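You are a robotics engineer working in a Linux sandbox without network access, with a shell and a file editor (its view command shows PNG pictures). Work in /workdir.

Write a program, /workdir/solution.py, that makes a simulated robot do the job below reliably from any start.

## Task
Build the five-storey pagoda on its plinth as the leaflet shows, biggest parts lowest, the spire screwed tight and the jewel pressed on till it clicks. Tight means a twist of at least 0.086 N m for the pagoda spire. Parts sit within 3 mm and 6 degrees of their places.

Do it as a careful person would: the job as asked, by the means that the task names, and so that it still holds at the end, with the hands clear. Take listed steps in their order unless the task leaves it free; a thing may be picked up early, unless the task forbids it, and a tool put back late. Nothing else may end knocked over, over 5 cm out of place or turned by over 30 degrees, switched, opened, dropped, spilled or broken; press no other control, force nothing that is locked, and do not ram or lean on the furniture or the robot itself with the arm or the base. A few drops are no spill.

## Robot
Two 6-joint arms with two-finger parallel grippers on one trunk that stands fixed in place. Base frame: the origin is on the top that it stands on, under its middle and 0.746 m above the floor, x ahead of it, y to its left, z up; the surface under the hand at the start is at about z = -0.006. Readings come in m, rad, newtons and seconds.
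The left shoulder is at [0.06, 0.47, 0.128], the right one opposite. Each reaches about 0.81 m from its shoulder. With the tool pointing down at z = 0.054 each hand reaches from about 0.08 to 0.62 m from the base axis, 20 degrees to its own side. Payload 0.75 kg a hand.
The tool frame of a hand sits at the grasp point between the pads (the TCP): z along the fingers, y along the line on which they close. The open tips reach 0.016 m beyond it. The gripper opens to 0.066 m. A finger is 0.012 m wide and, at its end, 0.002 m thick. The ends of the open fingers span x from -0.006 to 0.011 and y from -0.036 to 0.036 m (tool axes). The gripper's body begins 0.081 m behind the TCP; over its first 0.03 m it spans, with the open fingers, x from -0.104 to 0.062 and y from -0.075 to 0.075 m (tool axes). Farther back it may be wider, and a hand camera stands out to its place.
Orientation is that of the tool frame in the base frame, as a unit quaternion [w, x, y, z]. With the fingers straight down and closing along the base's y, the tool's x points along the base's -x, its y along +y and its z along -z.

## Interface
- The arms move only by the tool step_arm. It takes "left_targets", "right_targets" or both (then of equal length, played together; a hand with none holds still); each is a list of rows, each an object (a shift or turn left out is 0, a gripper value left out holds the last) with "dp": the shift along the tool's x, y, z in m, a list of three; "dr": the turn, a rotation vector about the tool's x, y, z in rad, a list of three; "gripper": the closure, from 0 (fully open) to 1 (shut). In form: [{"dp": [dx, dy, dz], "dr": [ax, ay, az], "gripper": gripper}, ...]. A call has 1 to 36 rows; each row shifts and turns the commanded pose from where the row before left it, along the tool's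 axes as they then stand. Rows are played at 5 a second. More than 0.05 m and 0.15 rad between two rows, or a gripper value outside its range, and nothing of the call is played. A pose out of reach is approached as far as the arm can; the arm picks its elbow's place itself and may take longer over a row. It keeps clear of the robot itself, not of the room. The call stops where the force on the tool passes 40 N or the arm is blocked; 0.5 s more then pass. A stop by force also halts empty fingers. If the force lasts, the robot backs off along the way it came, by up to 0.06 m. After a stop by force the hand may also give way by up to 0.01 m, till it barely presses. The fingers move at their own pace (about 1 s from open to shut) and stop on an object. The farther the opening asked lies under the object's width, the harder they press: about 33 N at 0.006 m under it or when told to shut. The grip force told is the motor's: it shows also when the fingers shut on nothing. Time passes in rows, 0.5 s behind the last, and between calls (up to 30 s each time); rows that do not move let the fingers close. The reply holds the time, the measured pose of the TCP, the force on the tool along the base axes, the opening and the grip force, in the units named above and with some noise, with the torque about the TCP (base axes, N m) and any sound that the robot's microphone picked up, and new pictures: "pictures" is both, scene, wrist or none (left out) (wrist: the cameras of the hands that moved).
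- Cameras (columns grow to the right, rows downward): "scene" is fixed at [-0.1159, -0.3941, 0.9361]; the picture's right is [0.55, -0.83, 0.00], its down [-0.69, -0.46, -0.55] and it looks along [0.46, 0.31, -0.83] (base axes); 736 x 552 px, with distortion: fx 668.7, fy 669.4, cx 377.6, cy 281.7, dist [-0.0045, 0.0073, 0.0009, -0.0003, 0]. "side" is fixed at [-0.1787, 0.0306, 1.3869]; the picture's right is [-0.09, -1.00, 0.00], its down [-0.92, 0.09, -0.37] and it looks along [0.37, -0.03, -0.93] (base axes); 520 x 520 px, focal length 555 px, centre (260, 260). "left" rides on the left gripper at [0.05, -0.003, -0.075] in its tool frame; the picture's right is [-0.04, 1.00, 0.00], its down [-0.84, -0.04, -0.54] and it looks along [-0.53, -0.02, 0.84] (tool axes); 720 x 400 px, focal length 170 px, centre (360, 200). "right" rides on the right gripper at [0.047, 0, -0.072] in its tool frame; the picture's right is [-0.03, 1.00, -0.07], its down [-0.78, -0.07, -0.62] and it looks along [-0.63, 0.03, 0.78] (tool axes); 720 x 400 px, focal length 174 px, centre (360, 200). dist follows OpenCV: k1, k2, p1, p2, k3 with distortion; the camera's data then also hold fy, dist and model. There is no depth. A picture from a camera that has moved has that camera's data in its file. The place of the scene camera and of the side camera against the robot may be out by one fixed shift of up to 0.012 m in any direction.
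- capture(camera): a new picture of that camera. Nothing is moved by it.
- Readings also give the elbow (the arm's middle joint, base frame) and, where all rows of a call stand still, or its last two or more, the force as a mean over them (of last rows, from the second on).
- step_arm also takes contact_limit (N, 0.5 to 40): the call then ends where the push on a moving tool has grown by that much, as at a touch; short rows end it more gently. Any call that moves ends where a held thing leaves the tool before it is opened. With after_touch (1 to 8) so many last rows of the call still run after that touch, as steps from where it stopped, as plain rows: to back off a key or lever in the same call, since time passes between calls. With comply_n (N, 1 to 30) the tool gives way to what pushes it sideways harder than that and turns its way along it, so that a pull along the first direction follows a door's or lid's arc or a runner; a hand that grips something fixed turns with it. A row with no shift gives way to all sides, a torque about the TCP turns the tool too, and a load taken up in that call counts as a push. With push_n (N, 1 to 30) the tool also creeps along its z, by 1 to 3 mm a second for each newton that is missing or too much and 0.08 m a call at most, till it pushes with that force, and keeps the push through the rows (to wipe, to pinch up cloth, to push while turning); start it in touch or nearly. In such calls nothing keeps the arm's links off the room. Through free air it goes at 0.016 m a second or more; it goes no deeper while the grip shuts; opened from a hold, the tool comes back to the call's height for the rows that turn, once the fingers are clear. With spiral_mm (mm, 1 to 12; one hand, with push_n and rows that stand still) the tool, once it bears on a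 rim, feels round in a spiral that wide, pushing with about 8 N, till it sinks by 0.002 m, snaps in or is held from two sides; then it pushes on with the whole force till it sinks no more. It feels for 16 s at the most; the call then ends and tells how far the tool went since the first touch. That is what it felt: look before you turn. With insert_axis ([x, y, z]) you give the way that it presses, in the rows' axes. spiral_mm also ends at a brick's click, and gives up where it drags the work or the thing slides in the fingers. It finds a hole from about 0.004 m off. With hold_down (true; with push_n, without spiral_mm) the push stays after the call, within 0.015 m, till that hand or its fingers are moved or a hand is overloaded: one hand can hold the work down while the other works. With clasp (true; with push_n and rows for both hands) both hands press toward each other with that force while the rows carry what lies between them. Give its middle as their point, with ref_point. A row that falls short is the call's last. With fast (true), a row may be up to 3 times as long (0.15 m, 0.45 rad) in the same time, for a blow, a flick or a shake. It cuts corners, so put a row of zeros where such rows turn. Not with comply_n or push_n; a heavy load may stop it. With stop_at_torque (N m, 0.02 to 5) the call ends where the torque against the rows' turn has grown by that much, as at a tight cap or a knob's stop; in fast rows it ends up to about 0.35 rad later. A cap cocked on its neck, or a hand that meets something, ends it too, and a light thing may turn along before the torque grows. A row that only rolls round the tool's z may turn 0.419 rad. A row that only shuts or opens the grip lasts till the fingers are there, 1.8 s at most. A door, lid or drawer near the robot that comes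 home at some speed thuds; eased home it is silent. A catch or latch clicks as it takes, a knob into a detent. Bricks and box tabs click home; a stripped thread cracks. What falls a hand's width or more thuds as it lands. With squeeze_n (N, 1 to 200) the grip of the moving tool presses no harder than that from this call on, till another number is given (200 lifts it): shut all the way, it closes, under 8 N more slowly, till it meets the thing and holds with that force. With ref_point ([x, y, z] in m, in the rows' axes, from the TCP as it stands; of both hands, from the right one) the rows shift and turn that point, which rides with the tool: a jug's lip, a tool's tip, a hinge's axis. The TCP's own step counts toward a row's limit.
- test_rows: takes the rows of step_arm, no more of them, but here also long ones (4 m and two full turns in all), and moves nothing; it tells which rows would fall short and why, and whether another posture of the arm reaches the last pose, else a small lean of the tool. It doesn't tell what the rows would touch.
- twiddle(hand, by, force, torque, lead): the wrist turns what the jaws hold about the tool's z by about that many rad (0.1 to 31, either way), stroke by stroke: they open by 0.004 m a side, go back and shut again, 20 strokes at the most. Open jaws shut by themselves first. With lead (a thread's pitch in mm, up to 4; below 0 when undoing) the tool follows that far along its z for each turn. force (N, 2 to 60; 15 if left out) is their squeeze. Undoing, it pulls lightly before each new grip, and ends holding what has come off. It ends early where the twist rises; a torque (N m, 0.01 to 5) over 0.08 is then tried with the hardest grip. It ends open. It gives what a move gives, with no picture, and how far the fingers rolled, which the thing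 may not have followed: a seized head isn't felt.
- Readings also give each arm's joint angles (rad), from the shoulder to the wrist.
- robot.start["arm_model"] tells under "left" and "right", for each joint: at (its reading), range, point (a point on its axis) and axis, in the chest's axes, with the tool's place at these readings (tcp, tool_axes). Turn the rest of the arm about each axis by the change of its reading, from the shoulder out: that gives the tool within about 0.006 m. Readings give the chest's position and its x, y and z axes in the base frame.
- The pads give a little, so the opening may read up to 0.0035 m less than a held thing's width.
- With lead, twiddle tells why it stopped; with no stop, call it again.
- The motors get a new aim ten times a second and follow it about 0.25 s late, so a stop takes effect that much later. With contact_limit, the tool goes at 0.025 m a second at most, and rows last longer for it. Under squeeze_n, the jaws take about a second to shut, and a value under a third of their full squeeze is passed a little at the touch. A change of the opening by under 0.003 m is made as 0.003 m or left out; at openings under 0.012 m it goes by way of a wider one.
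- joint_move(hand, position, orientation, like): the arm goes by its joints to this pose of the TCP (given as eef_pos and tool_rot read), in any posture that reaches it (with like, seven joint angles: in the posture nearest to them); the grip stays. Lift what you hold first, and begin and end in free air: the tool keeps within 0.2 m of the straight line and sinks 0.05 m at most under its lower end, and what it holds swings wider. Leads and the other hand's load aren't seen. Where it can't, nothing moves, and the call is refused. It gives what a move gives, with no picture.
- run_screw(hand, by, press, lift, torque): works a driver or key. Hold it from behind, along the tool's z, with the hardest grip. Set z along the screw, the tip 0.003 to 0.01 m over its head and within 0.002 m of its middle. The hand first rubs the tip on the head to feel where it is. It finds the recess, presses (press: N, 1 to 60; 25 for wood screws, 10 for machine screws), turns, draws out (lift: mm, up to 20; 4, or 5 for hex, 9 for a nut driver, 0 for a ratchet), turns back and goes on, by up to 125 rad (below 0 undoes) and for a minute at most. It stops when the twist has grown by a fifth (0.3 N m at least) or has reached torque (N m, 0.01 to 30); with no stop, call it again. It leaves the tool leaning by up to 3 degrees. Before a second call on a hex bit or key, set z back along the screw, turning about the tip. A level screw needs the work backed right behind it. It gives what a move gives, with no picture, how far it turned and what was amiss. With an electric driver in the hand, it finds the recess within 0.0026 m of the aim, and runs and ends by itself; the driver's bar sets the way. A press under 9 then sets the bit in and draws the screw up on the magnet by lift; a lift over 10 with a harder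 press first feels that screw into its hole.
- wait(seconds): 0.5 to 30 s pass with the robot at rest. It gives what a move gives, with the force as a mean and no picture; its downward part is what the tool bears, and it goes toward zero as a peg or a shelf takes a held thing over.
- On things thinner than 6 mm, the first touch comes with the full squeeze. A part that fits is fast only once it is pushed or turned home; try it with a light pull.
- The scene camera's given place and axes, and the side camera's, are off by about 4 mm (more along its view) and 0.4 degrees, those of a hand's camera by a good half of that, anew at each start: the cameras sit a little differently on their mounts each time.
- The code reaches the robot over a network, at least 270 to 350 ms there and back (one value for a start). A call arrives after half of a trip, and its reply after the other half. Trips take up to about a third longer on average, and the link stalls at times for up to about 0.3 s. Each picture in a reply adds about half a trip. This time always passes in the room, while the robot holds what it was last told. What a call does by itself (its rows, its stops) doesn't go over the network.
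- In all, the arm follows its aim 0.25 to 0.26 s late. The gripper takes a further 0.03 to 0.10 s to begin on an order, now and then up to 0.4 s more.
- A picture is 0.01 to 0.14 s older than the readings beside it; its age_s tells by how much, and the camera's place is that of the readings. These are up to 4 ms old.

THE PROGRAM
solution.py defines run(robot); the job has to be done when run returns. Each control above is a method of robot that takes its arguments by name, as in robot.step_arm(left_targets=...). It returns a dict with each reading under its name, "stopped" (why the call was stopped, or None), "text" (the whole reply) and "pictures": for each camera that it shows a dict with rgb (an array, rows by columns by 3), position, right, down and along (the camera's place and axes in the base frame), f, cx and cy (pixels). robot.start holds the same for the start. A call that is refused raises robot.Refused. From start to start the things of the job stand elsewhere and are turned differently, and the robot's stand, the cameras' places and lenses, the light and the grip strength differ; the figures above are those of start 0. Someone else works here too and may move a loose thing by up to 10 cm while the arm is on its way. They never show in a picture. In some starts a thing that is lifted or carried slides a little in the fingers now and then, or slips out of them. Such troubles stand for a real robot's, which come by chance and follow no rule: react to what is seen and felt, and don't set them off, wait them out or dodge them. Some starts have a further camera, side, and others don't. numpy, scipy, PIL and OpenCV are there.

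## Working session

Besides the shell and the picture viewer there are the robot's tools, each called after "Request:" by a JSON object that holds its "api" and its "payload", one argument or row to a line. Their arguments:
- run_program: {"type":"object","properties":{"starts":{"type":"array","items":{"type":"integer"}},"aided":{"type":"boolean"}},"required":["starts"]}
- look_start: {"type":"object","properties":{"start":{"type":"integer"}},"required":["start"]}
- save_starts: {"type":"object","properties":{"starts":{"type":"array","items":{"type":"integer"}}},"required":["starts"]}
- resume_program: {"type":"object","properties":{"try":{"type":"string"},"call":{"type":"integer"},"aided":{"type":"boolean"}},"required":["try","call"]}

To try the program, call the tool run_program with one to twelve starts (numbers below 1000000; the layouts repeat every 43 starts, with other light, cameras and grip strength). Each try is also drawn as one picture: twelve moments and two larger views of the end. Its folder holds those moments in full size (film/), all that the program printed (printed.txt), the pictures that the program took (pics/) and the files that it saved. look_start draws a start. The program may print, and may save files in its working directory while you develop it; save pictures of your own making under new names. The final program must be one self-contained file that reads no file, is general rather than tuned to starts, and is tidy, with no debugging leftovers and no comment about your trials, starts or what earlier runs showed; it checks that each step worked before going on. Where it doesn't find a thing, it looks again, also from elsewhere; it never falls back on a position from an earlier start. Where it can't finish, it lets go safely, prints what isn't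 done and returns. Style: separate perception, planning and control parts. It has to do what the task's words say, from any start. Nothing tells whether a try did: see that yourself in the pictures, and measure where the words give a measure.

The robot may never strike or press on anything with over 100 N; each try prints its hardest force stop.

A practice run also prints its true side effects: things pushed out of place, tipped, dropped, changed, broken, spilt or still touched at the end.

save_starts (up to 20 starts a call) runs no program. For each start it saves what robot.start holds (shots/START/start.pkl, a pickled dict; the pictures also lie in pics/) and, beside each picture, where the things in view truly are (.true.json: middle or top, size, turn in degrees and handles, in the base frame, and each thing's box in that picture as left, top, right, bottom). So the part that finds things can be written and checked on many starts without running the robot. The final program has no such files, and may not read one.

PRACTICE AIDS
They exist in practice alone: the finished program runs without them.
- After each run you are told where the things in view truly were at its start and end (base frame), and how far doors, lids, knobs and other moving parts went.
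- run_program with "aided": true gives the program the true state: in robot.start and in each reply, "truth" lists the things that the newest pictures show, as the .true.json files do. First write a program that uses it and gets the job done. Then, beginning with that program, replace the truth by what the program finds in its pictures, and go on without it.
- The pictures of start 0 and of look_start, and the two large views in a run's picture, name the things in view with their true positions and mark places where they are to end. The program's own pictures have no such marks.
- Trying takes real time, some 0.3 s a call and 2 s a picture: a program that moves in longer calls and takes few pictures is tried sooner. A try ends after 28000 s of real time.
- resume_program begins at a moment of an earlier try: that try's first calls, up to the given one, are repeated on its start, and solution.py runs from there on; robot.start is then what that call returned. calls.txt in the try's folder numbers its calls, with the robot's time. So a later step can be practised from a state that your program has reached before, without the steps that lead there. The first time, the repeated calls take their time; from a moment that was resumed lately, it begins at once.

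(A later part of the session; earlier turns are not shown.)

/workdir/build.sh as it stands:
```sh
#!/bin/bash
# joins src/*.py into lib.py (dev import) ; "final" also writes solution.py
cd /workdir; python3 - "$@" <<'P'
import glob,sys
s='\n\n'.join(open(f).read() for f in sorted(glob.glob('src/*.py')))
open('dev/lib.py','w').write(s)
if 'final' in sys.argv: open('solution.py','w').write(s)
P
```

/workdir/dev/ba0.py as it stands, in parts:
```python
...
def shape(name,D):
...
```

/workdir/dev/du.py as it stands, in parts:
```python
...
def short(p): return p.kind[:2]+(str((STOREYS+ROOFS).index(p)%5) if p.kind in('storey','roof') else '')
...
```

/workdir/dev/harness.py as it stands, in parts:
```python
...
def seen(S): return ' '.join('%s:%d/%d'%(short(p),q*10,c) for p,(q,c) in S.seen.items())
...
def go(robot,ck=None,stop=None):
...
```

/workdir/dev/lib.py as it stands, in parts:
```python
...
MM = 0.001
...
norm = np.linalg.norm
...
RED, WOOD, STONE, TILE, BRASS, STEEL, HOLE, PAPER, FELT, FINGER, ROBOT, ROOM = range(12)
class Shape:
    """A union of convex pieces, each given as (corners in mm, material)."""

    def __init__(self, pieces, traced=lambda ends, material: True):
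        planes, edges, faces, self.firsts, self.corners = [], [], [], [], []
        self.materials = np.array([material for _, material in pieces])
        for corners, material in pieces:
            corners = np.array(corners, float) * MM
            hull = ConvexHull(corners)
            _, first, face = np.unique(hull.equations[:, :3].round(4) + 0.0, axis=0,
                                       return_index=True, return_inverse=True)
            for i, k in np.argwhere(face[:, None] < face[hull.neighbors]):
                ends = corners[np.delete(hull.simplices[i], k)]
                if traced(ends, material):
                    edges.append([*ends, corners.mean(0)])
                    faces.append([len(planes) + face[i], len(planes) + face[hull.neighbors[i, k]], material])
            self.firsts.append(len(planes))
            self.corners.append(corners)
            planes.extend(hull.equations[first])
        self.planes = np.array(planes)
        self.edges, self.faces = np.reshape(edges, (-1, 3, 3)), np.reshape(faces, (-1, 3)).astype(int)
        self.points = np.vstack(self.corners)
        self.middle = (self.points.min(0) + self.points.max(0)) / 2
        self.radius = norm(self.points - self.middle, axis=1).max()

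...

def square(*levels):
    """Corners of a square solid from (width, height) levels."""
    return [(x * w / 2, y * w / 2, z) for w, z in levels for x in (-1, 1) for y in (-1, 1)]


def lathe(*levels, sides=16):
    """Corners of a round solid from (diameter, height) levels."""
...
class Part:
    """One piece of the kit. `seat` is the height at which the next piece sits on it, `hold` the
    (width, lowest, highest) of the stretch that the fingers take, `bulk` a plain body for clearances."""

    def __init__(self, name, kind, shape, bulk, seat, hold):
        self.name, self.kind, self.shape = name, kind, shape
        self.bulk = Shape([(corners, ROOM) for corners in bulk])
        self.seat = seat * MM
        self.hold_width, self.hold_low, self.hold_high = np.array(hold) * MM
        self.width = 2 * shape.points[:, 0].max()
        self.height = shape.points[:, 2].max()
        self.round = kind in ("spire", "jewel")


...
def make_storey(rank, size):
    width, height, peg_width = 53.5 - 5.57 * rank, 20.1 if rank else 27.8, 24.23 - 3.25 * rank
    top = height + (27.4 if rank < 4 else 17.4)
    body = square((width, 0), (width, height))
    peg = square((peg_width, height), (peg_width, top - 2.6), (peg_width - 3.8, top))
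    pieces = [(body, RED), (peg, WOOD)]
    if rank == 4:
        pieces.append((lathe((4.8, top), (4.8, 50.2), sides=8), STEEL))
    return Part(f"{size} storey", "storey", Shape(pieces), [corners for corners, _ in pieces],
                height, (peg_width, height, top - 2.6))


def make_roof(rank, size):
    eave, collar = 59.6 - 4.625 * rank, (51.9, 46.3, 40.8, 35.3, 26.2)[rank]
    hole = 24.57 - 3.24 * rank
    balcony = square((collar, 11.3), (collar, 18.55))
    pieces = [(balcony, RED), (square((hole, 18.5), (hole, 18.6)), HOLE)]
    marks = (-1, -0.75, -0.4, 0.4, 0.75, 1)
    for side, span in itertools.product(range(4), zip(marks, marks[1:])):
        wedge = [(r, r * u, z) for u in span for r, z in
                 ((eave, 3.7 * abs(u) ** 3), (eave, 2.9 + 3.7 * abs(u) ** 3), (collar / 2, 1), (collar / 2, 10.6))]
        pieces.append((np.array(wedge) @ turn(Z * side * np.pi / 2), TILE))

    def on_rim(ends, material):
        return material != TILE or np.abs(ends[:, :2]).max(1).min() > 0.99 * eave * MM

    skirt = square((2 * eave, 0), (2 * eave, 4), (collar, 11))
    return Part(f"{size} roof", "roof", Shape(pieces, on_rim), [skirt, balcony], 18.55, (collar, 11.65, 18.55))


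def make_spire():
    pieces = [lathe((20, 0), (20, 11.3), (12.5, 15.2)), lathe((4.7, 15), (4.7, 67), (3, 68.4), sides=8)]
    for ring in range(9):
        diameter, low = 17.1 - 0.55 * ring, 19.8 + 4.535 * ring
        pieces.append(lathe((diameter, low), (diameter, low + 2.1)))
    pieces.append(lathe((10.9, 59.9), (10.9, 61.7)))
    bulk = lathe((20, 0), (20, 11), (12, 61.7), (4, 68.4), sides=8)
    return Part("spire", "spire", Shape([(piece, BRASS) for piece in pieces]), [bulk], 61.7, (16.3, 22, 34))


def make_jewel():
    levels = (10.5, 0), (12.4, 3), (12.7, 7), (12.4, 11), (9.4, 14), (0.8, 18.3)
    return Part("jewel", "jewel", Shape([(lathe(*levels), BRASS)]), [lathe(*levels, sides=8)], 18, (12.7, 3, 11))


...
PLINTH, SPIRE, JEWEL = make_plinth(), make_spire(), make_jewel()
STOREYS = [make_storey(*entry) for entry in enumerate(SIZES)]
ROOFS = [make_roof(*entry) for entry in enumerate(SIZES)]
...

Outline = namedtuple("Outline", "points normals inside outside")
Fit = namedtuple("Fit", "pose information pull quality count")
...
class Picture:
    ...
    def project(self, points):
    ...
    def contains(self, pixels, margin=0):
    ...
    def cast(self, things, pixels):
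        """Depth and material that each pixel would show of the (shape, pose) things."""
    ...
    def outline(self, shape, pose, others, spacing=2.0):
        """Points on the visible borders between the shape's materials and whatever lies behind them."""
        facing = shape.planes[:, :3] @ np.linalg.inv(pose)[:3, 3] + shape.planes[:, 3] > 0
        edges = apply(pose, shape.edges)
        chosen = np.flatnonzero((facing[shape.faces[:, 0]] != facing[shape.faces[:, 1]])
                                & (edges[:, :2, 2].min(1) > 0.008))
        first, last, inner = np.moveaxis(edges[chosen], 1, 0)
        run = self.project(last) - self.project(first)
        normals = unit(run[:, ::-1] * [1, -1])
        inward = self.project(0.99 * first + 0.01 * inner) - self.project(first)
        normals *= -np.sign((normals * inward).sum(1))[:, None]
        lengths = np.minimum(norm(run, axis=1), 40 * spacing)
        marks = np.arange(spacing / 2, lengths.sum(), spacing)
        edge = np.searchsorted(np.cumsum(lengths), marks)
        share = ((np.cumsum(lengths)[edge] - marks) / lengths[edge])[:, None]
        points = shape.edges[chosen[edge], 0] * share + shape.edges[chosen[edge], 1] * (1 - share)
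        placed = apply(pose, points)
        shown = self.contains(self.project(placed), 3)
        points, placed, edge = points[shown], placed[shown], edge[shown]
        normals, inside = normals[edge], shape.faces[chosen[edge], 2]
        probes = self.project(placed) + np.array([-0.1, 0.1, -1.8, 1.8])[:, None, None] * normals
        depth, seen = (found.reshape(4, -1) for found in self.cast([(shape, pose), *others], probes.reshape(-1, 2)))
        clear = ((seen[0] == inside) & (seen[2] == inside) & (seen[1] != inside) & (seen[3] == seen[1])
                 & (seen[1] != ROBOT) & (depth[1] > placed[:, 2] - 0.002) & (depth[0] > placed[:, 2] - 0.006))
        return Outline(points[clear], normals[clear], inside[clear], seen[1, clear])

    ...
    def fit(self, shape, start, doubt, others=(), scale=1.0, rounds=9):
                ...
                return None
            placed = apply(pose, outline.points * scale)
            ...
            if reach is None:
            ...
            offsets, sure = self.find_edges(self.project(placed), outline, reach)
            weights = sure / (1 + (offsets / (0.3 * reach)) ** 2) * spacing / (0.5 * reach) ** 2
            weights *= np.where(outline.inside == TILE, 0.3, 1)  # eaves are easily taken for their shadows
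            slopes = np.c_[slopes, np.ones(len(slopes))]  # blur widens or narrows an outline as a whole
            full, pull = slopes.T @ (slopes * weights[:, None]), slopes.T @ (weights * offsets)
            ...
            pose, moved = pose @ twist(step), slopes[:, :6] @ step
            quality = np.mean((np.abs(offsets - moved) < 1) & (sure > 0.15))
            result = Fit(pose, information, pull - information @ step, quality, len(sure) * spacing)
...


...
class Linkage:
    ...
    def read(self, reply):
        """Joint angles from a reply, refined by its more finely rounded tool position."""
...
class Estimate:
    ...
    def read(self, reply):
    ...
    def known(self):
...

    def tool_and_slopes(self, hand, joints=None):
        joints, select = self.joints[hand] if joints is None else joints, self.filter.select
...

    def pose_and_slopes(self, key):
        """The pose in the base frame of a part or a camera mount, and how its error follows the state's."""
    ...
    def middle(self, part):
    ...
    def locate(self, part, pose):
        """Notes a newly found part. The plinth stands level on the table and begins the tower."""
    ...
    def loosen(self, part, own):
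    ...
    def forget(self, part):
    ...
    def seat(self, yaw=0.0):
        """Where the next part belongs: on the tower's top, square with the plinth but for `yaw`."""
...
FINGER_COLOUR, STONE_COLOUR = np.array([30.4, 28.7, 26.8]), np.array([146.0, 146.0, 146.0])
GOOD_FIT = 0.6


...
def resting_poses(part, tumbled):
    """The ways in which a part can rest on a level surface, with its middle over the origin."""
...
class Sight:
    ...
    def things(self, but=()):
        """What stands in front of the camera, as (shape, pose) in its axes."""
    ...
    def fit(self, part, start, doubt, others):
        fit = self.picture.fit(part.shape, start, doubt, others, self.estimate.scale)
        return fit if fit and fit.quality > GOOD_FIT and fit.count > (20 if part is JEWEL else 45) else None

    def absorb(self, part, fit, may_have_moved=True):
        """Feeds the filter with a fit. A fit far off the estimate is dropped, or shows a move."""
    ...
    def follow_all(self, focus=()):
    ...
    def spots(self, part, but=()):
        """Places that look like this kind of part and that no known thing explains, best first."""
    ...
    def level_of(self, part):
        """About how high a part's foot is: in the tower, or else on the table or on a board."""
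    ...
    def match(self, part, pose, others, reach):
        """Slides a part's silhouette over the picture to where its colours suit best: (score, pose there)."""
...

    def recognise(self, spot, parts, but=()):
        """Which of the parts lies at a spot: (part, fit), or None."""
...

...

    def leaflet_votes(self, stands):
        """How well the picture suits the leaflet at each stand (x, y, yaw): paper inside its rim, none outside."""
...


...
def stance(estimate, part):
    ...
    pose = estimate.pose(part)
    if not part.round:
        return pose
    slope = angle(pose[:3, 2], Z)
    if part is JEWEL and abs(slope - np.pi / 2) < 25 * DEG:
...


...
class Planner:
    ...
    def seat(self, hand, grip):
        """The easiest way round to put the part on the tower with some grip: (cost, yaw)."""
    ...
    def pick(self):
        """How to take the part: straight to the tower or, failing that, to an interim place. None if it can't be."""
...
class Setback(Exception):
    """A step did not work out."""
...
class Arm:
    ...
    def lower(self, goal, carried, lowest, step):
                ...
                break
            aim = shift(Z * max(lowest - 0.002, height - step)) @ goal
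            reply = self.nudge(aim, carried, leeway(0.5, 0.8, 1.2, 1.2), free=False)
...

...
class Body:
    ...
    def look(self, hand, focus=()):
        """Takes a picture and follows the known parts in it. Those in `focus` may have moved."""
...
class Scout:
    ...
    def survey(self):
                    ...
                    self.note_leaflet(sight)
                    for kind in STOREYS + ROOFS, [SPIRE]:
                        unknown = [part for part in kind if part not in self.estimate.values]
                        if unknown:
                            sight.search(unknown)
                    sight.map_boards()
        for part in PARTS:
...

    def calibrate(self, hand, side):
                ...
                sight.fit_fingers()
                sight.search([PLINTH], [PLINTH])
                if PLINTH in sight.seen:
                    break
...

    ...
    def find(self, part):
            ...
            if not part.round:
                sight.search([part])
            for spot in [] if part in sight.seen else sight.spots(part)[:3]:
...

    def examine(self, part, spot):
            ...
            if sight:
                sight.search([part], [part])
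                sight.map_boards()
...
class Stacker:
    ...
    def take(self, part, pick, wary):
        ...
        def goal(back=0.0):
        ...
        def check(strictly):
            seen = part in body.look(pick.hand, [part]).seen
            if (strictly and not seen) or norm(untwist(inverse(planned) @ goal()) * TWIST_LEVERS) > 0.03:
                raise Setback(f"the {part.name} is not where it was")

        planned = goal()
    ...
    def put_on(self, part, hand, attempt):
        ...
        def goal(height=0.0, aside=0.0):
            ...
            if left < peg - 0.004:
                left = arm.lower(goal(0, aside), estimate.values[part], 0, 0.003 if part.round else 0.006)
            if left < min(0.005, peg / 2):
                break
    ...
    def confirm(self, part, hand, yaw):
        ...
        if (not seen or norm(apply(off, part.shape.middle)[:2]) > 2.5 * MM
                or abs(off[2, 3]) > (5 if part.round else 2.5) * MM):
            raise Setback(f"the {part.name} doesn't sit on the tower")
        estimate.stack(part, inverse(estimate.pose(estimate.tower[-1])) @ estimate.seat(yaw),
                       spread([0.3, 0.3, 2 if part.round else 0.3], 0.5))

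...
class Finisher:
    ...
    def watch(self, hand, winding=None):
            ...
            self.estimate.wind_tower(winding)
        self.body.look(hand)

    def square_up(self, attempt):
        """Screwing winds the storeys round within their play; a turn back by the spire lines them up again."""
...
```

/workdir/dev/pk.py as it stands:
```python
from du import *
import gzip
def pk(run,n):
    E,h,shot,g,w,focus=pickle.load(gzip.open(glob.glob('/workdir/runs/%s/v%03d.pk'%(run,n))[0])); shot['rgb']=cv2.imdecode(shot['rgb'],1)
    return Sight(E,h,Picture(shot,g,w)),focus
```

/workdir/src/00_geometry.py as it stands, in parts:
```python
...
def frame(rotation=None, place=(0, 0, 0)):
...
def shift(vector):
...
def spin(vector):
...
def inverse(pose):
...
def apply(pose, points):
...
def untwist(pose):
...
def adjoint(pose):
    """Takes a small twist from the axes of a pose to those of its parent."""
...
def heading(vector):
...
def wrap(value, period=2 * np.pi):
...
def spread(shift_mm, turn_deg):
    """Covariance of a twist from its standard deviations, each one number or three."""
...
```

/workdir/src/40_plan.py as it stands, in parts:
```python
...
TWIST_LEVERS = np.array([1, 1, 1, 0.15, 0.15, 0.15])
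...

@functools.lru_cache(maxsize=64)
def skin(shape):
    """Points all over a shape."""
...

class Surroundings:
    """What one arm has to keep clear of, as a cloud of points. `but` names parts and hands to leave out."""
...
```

```bash
cd /workdir && cat > dev/ed.py <<'EOF'
import glob
def ed(key,*pairs):
    f=glob.glob('/workdir/src/%s*.py'%key)[0]; s=open(f).read()
    for a,b in zip(pairs[::2],pairs[1::2]):
        assert s.count(a)==1,(key,s.count(a),a); s=s.replace(a,b)
    open(f,'w').write(s)
def span(key,a,b,new):
    "replace from a up to (not including) b"
    f=glob.glob('/workdir/src/%s*.py'%key)[0]; s=open(f).read(); assert s.count(a)==1,(key,s.count(a),a); i=s.index(a); j=s.index(b,i+1) if b else len(s)
    open(f,'w').write(s[:i]+new+s[j:])
EOF
cd dev; python3 - <<'P'
from ed import *
ed('10','''    """A union of convex pieces, each given as (corners in mm, material)."""

    def __init__(self, pieces, traced=lambda ends, material: True):
        planes, edges, faces, self.firsts, self.corners = [], [], [], [], []''','''    """A union of convex pieces, each given as (corners in mm, material). `plainness` tells from an edge's ends
    and material how plainly it shows in pictures, from 0 to 1."""

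    def __init__(self, pieces, plainness=lambda ends, material: 1):
        planes, edges, faces, weights, self.firsts, self.corners = [], [], [], [], [], []''',
'''                if traced(ends, material):
''','''                if plainness(ends, material):
                    weights.append(plainness(ends, material))
''','''        self.planes = np.array(planes)
''','''        self.planes, self.plainness = np.array(planes), np.array(weights, float)
''','''    return Part(f"{size} storey", "storey", Shape(pieces), [corners''','''
    def plainness(ends, _):
        return 1 if ends[:, 2].min() > 0 else 0.3  # the walls are broken up by doors and windows

    return Part(f"{size} storey", "storey", Shape(pieces, plainness), [corners''',
'''    def on_rim(ends, material):
        return material != TILE or np.abs(ends[:, :2]).max(1).min() > 0.99 * eave * MM
''','''    def plainness(ends, material):
        on_rim = np.abs(ends[:, :2]).max(1).min() > 0.99 * eave * MM
        return 0.3 * on_rim if material == TILE else 1  # eaves are easily taken for their shadows
''',"Shape(pieces, on_rim)","Shape(pieces, plainness)",
'''the stretch that the fingers take, `bulk` a plain body for clearances."""

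    def __init__(self, name, kind, shape, bulk, seat, hold):''','''the stretch that the fingers take, `bulk` a plain body for clearances, and
    `proud` how far over its place it rests before it is fastened."""

    def __init__(self, name, kind, shape, bulk, seat, hold, proud=0):''',"self.seat = seat * MM","self.seat, self.proud = seat * MM, proud * MM",
"(16.3, 22, 34))","(16.3, 22, 34), 2.5)",
'''    return Part("jewel", "jewel", Shape([(lathe(*levels), BRASS)]), [lathe(*levels, sides=8)], 18, (12.7, 3, 11))''','''    shape = Shape([(lathe(*levels), BRASS)])
    return Part("jewel", "jewel", shape, [lathe(*levels, sides=8)], 18, (12.7, 3, 11), 1.3)''')
ed('20','"points normals inside outside")','"points normals inside outside plainness")',
'''        return Outline(points[clear], normals[clear], inside[clear], seen[1, clear])''','''        plainness = shape.plainness[chosen[edge]] * np.where(np.isin(inside, (WOOD, STEEL)) & (seen[1] == ROOM), 0.4, 1)
        return Outline(points[clear], normals[clear], inside[clear], seen[1, clear], plainness[clear])''',
'''            weights = sure / (1 + (offsets / (0.3 * reach)) ** 2) * spacing / (0.5 * reach) ** 2
            weights *= np.where(outline.inside == TILE, 0.3, 1)  # eaves are easily taken for their shadows
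''','''            weights = outline.plainness * sure / (1 + (offsets / (0.3 * reach)) ** 2) * spacing / (0.5 * reach) ** 2
''',"quality = np.mean((np.abs(offsets - moved) < 1) & (sure > 0.15))","quality = np.average((np.abs(offsets - moved) < 1) & (sure > 0.15), weights=outline.plainness)")
span('35','    def recognise(','    def leaflet_votes(','''    def exposure(self, part, seen, others):
        """The share of a part, at a pose in the camera's axes, that the picture shows."""
        points = apply(seen @ self.estimate.sized, skin(part.bulk))
        pixels = self.picture.project(points)
        return np.mean(self.picture.contains(pixels) & (self.picture.cast(others, pixels)[0] > points[:, 2]))

    def recognise(self, spot, parts, but=()):
        """Which of the parts lies at a spot: a finding, or None."""
        estimate, others = self.estimate, self.things(but)
        camera, camera_slopes = estimate.pose_and_slopes((self.hand, "mount"))
        level, findings = self.level_of(parts[0]), []
        for part in parts:
            matches = [(0, shift([*spot[:2], level]) @ pose) for pose in resting_poses(part, len(parts) == 1)]
            for reach, kept in (0.032 if part is SPIRE else 0.012, 8), (0.004, 6 if part is JEWEL else 2):
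                matches = sorted((self.match(part, pose, others[:2], reach) for _, pose in matches),
                                 key=lambda entry: -entry[0])[:kept]
            for score, pose in matches:
                start, back = inverse(camera) @ pose, adjoint(frame(pose[:3, :3].T, part.shape.middle))
                if score <= 0 or self.exposure(part, start, others) < (0.5 if part is PLINTH else 0.8):
                    continue
                doubt = (back @ spread(4, [6, 6, 10]) @ back.T
                         + estimate.filter.doubt(adjoint(inverse(start)) @ camera_slopes) / 4)
                fit = self.fit(part, start, doubt, others)
                if fit:
                    found = camera @ fit.pose
                    lowest = apply(found @ estimate.sized, part.shape.points)[:, 2].min()
                    foot = (lowest + found[2, 3]) / 2 if found[2, 2] > 0.9 else lowest
                    off = (foot - level) / (0.004 + np.sqrt(np.trace(doubt[:3, :3]) - 3 * 0.004 ** 2))
                    findings.append(Finding(fit.quality - 0.02 * off ** 2, part, fit))
        if not findings:
            return None
        kind = max(findings, key=lambda finding: finding.fit.count * (finding.fit.quality - 0.5)).part.kind
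        best = max((finding for finding in findings if finding.part.kind == kind), key=lambda finding: finding.merit)
        return best if best.merit > 0.7 else None

    def search(self, parts, doubted=()):
        """Looks for those of some parts, all of one look, that aren't seen yet, at the spots that no other
        known thing explains but the doubted ones."""
        estimate, parts = self.estimate, [part for part in parts if part not in self.seen]
        but = [*parts, *doubted]
        findings = [self.recognise(spot, parts, but) for spot in (self.spots(parts[0], but) if parts else ())]
        for _, part, fit in sorted(filter(None, findings), key=lambda finding: -finding.merit):
            found = estimate.camera(self.hand) @ fit.pose
            rivals = [other for other in estimate.loose()
                      if norm(estimate.middle(other) - apply(found, part.shape.middle)) < 0.015]
            if part in self.seen or set(rivals) & set(self.seen):
                continue
            for rival in rivals:
                estimate.forget(rival)
            if part in estimate.tower:
                yaw = heading((inverse(found) @ estimate.pose(part))[:, 0])
                fit = self.fit(part, fit.pose @ spin(Z * (yaw - wrap(yaw, np.pi / 2))), spread(1, 1), self.things(but))
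            else:
                estimate.locate(part, found)
            if fit:
                self.absorb(part, fit)

    def take_stock(self):
        """Finds the loose storeys and roofs that are new, have been moved, or were taken for others."""
        loose = [part for part in STOREYS + ROOFS if part not in [*self.estimate.tower, *self.estimate.holders]]
        self.search(loose)

''')
ed('35','''GOOD_FIT = 0.6
''','''GOOD_FIT = 0.65

Finding = namedtuple("Finding", "merit part fit")
''','''        fit = self.picture.fit(part.shape, start, doubt, others, self.estimate.scale)
''','''        fit = self.picture.fit(part.shape, start, doubt, others, self.estimate.scale)
        if fit and 0.4 < fit.quality < 0.8:
            fit = self.picture.fit(part.shape, fit.pose, doubt, others, self.estimate.scale)
''')
ed('30','''    def tool_and_slopes(''','''    def loose(self):
        return [part for part in self.known() if part not in self.tower and part not in self.holders]

    def tool_and_slopes(''')
s=open('/workdir/src/40_plan.py').read(); i=s.index('@functools.lru_cache(maxsize=64)'); j=s.index('class Surroundings'); sk=s[i:j]
ed('40',sk,''); ed('10','def square(*levels):',sk+'def square(*levels):')
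ed('50','max(lowest - 0.002, height - step)','max(lowest - 0.0015, height - step)')
ed('60','''                    for kind in STOREYS + ROOFS, [SPIRE]:
                        unknown = [part for part in kind if part not in self.estimate.values]
                        if unknown:
                            sight.search(unknown)
''','''                    sight.take_stock()
                    for part in SPIRE, JEWEL:
                        if part not in self.estimate.values and (part is SPIRE or SPIRE in self.estimate.values):
                            sight.search([part])
''','''                sight.search([PLINTH], [PLINTH])
                if''','''                sight.search([PLINTH])
                if''','''                sight.search([PLINTH], [PLINTH])
                self.votes''','''                sight.search([PLINTH])
                self.votes''','''            if not part.round:
                sight.search([part])
''','''            sight.take_stock()
''',"sight.search([part], [part])","sight.search([part])",
'''            seen = part in body.look(pick.hand, [part]).seen
            if (strictly and not seen) or norm(untwist(inverse(planned) @ goal()) * TWIST_LEVERS) > 0.03:
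                raise Setback(f"the {part.name} is not where it was")
''','''            sight = body.look(pick.hand, [part])
            if strictly:
                sight.take_stock()
            if (strictly and part not in sight.seen) or norm(untwist(inverse(planned) @ goal()) * TWIST_LEVERS) > 0.03:
                raise Setback(f"the {part.name} is not where it was")
''','''estimate.values[part], 0, 0.003 if part.round else 0.006)
            if left < min(0.005, peg / 2):''','''estimate.values[part], part.proud + 0.8 * MM, 0.005)
            if left < part.proud + 2.2 * MM:''',
"abs(off[2, 3]) > (5 if part.round else 2.5) * MM)","abs(off[2, 3] - part.proud) > 3 * MM)",
'''@ estimate.seat(yaw),
                       spread([0.3, 0.3, 2 if part.round else 0.3], 0.5))''','''@ estimate.seat(yaw) @ shift(Z * part.proud),
                       spread([0.3, 0.3, 1 if part.round else 0.3], 0.5))''',
'''        self.body.look(hand)

''','''        self.estimate.loosen(SPIRE, spread([0, 0, 0.7], 0))
        self.body.look(hand)

''')
P
cd ..; ./build.sh; cd dev; python3 dbg.py 032_start3 32 st1,st2,st3; python3 - <<'P'
from pk import *
for n in (30,32,34,36):
    S,f=pk('032_start3',n); t0=time.time(); S.follow_all(); t1=time.time(); S.take_stock(); t2=time.time(); S.search([JEWEL]); print(n,'%.1f %.1f %.1f'%(t1-t0,t2-t1,time.time()-t2),[(short(p),round(q[0],2),S.estimate.middle(p)) for p,q in S.seen.items()])
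P
```

```text
[ 0.21 -0.29  0.29] -0.0008686973791598932 0.45528578758239746
[ 180.   -118.     23.69]
    st1 q 0.42 n 285 [ 175.16 -102.98   -0.44] tilt 7 head 112
    st1 q 0.43 n 273 [177.38 -98.5   -8.1 ] tilt 11 head 137
    st1 q 0.33 n 283 [177.1  -98.98  -4.65] tilt 7 head 154
    st2 q 0.77 n 255 [ 180.15 -102.38    1.07] tilt 11 head 177
    st2 q 0.77 n 255 [ 180.1  -101.69   -0.05] tilt 11 head 175
    st2 q 0.76 n 256 [ 180.01 -102.37    1.11] tilt 11 head 177
    st2 q 0.77 n 255 [ 180.1  -101.69   -0.04] tilt 11 head 175
    st3 q 0.50 n 228 [ 178.53 -102.38    8.4 ] tilt 14 head -121
    st3 q 0.53 n 235 [ 178.93 -104.1    11.27] tilt 15 head -119
    st3 q 0.46 n 236 [ 178.66 -104.93    7.78] tilt 11 head -140
    st3 q 0.56 n 235 [ 179.2  -105.87   11.67] tilt 13 head -130
30 0.0 3.3 1.1 [('st4', np.float64(0.87), array([ 0.29, -0.15,  0.03])), ('st0', np.float64(0.85), array([ 0.35, -0.27,  0.03])), ('je', np.float64(1.0), array([ 0.15, -0.32,  0.01]))]
32 0.0 3.2 1.2 [('pl', np.float64(0.93), array([0.23, 0.05, 0.01])), ('st0', np.float64(0.93), array([ 0.35, -0.27,  0.03])), ('st4', np.float64(0.76), array([ 0.29, -0.15,  0.03])), ('st3', np.float64(0.99), array([ 0.24, -0.31,  0.03])), ('ro4', np.float64(0.95), array([ 0.4 , -0.17,  0.02])), ('st2', np.float64(0.77), array([ 0.18, -0.1 ,  0.02])), ('je', np.float64(0.95), array([ 0.15, -0.32,  0.01]))]
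34 0.1 0.8 1.0 [('ro4', np.float64(0.99), array([ 0.4 , -0.17,  0.01])), ('pl', np.float64(0.95), array([0.23, 0.05, 0.01])), ('st0', np.float64(1.0), array([ 0.35, -0.27,  0.03])), ('sp', np.float64(0.77), array([ 0.37, -0.38,  0.01])), ('st4', np.float64(0.88), array([ 0.29, -0.15,  0.03])), ('st1', np.float64(0.95), array([ 0.42, -0.35,  0.03]))]
36 0.1 0.8 1.1 [('ro4', np.float64(0.98), array([ 0.4 , -0.17,  0.01])), ('st2', np.float64(0.91), array([ 0.43, -0.34,  0.06]))]Traceback (most recent call last):
  File "/workdir/dev/dbg.py", line 14, in <module>
    print(sp*1000); r=S.recognise(sp,parts,parts); print('  ->',r and short(r[0]))
                                                                      ~~~~~^^^^^^
  File "/workdir/dev/du.py", line 19, in short
    def short(p): return p.kind[:2]+(str((STOREYS+ROOFS).index(p)%5) if p.kind in('storey','roof') else '')
                         ^^^^^^
AttributeError: 'numpy.float64' object has no attribute 'kind'
```

```bash
cd /workdir && sed -i 's/short(r\[0\])/short(r[1])/' dev/dbg.py && cat > solution.py <<'EOF'
import sys; sys.path.insert(0,'/workdir/dev')
from harness import *
def run(robot): go(robot)
EOF
```

```text
(no output)
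```

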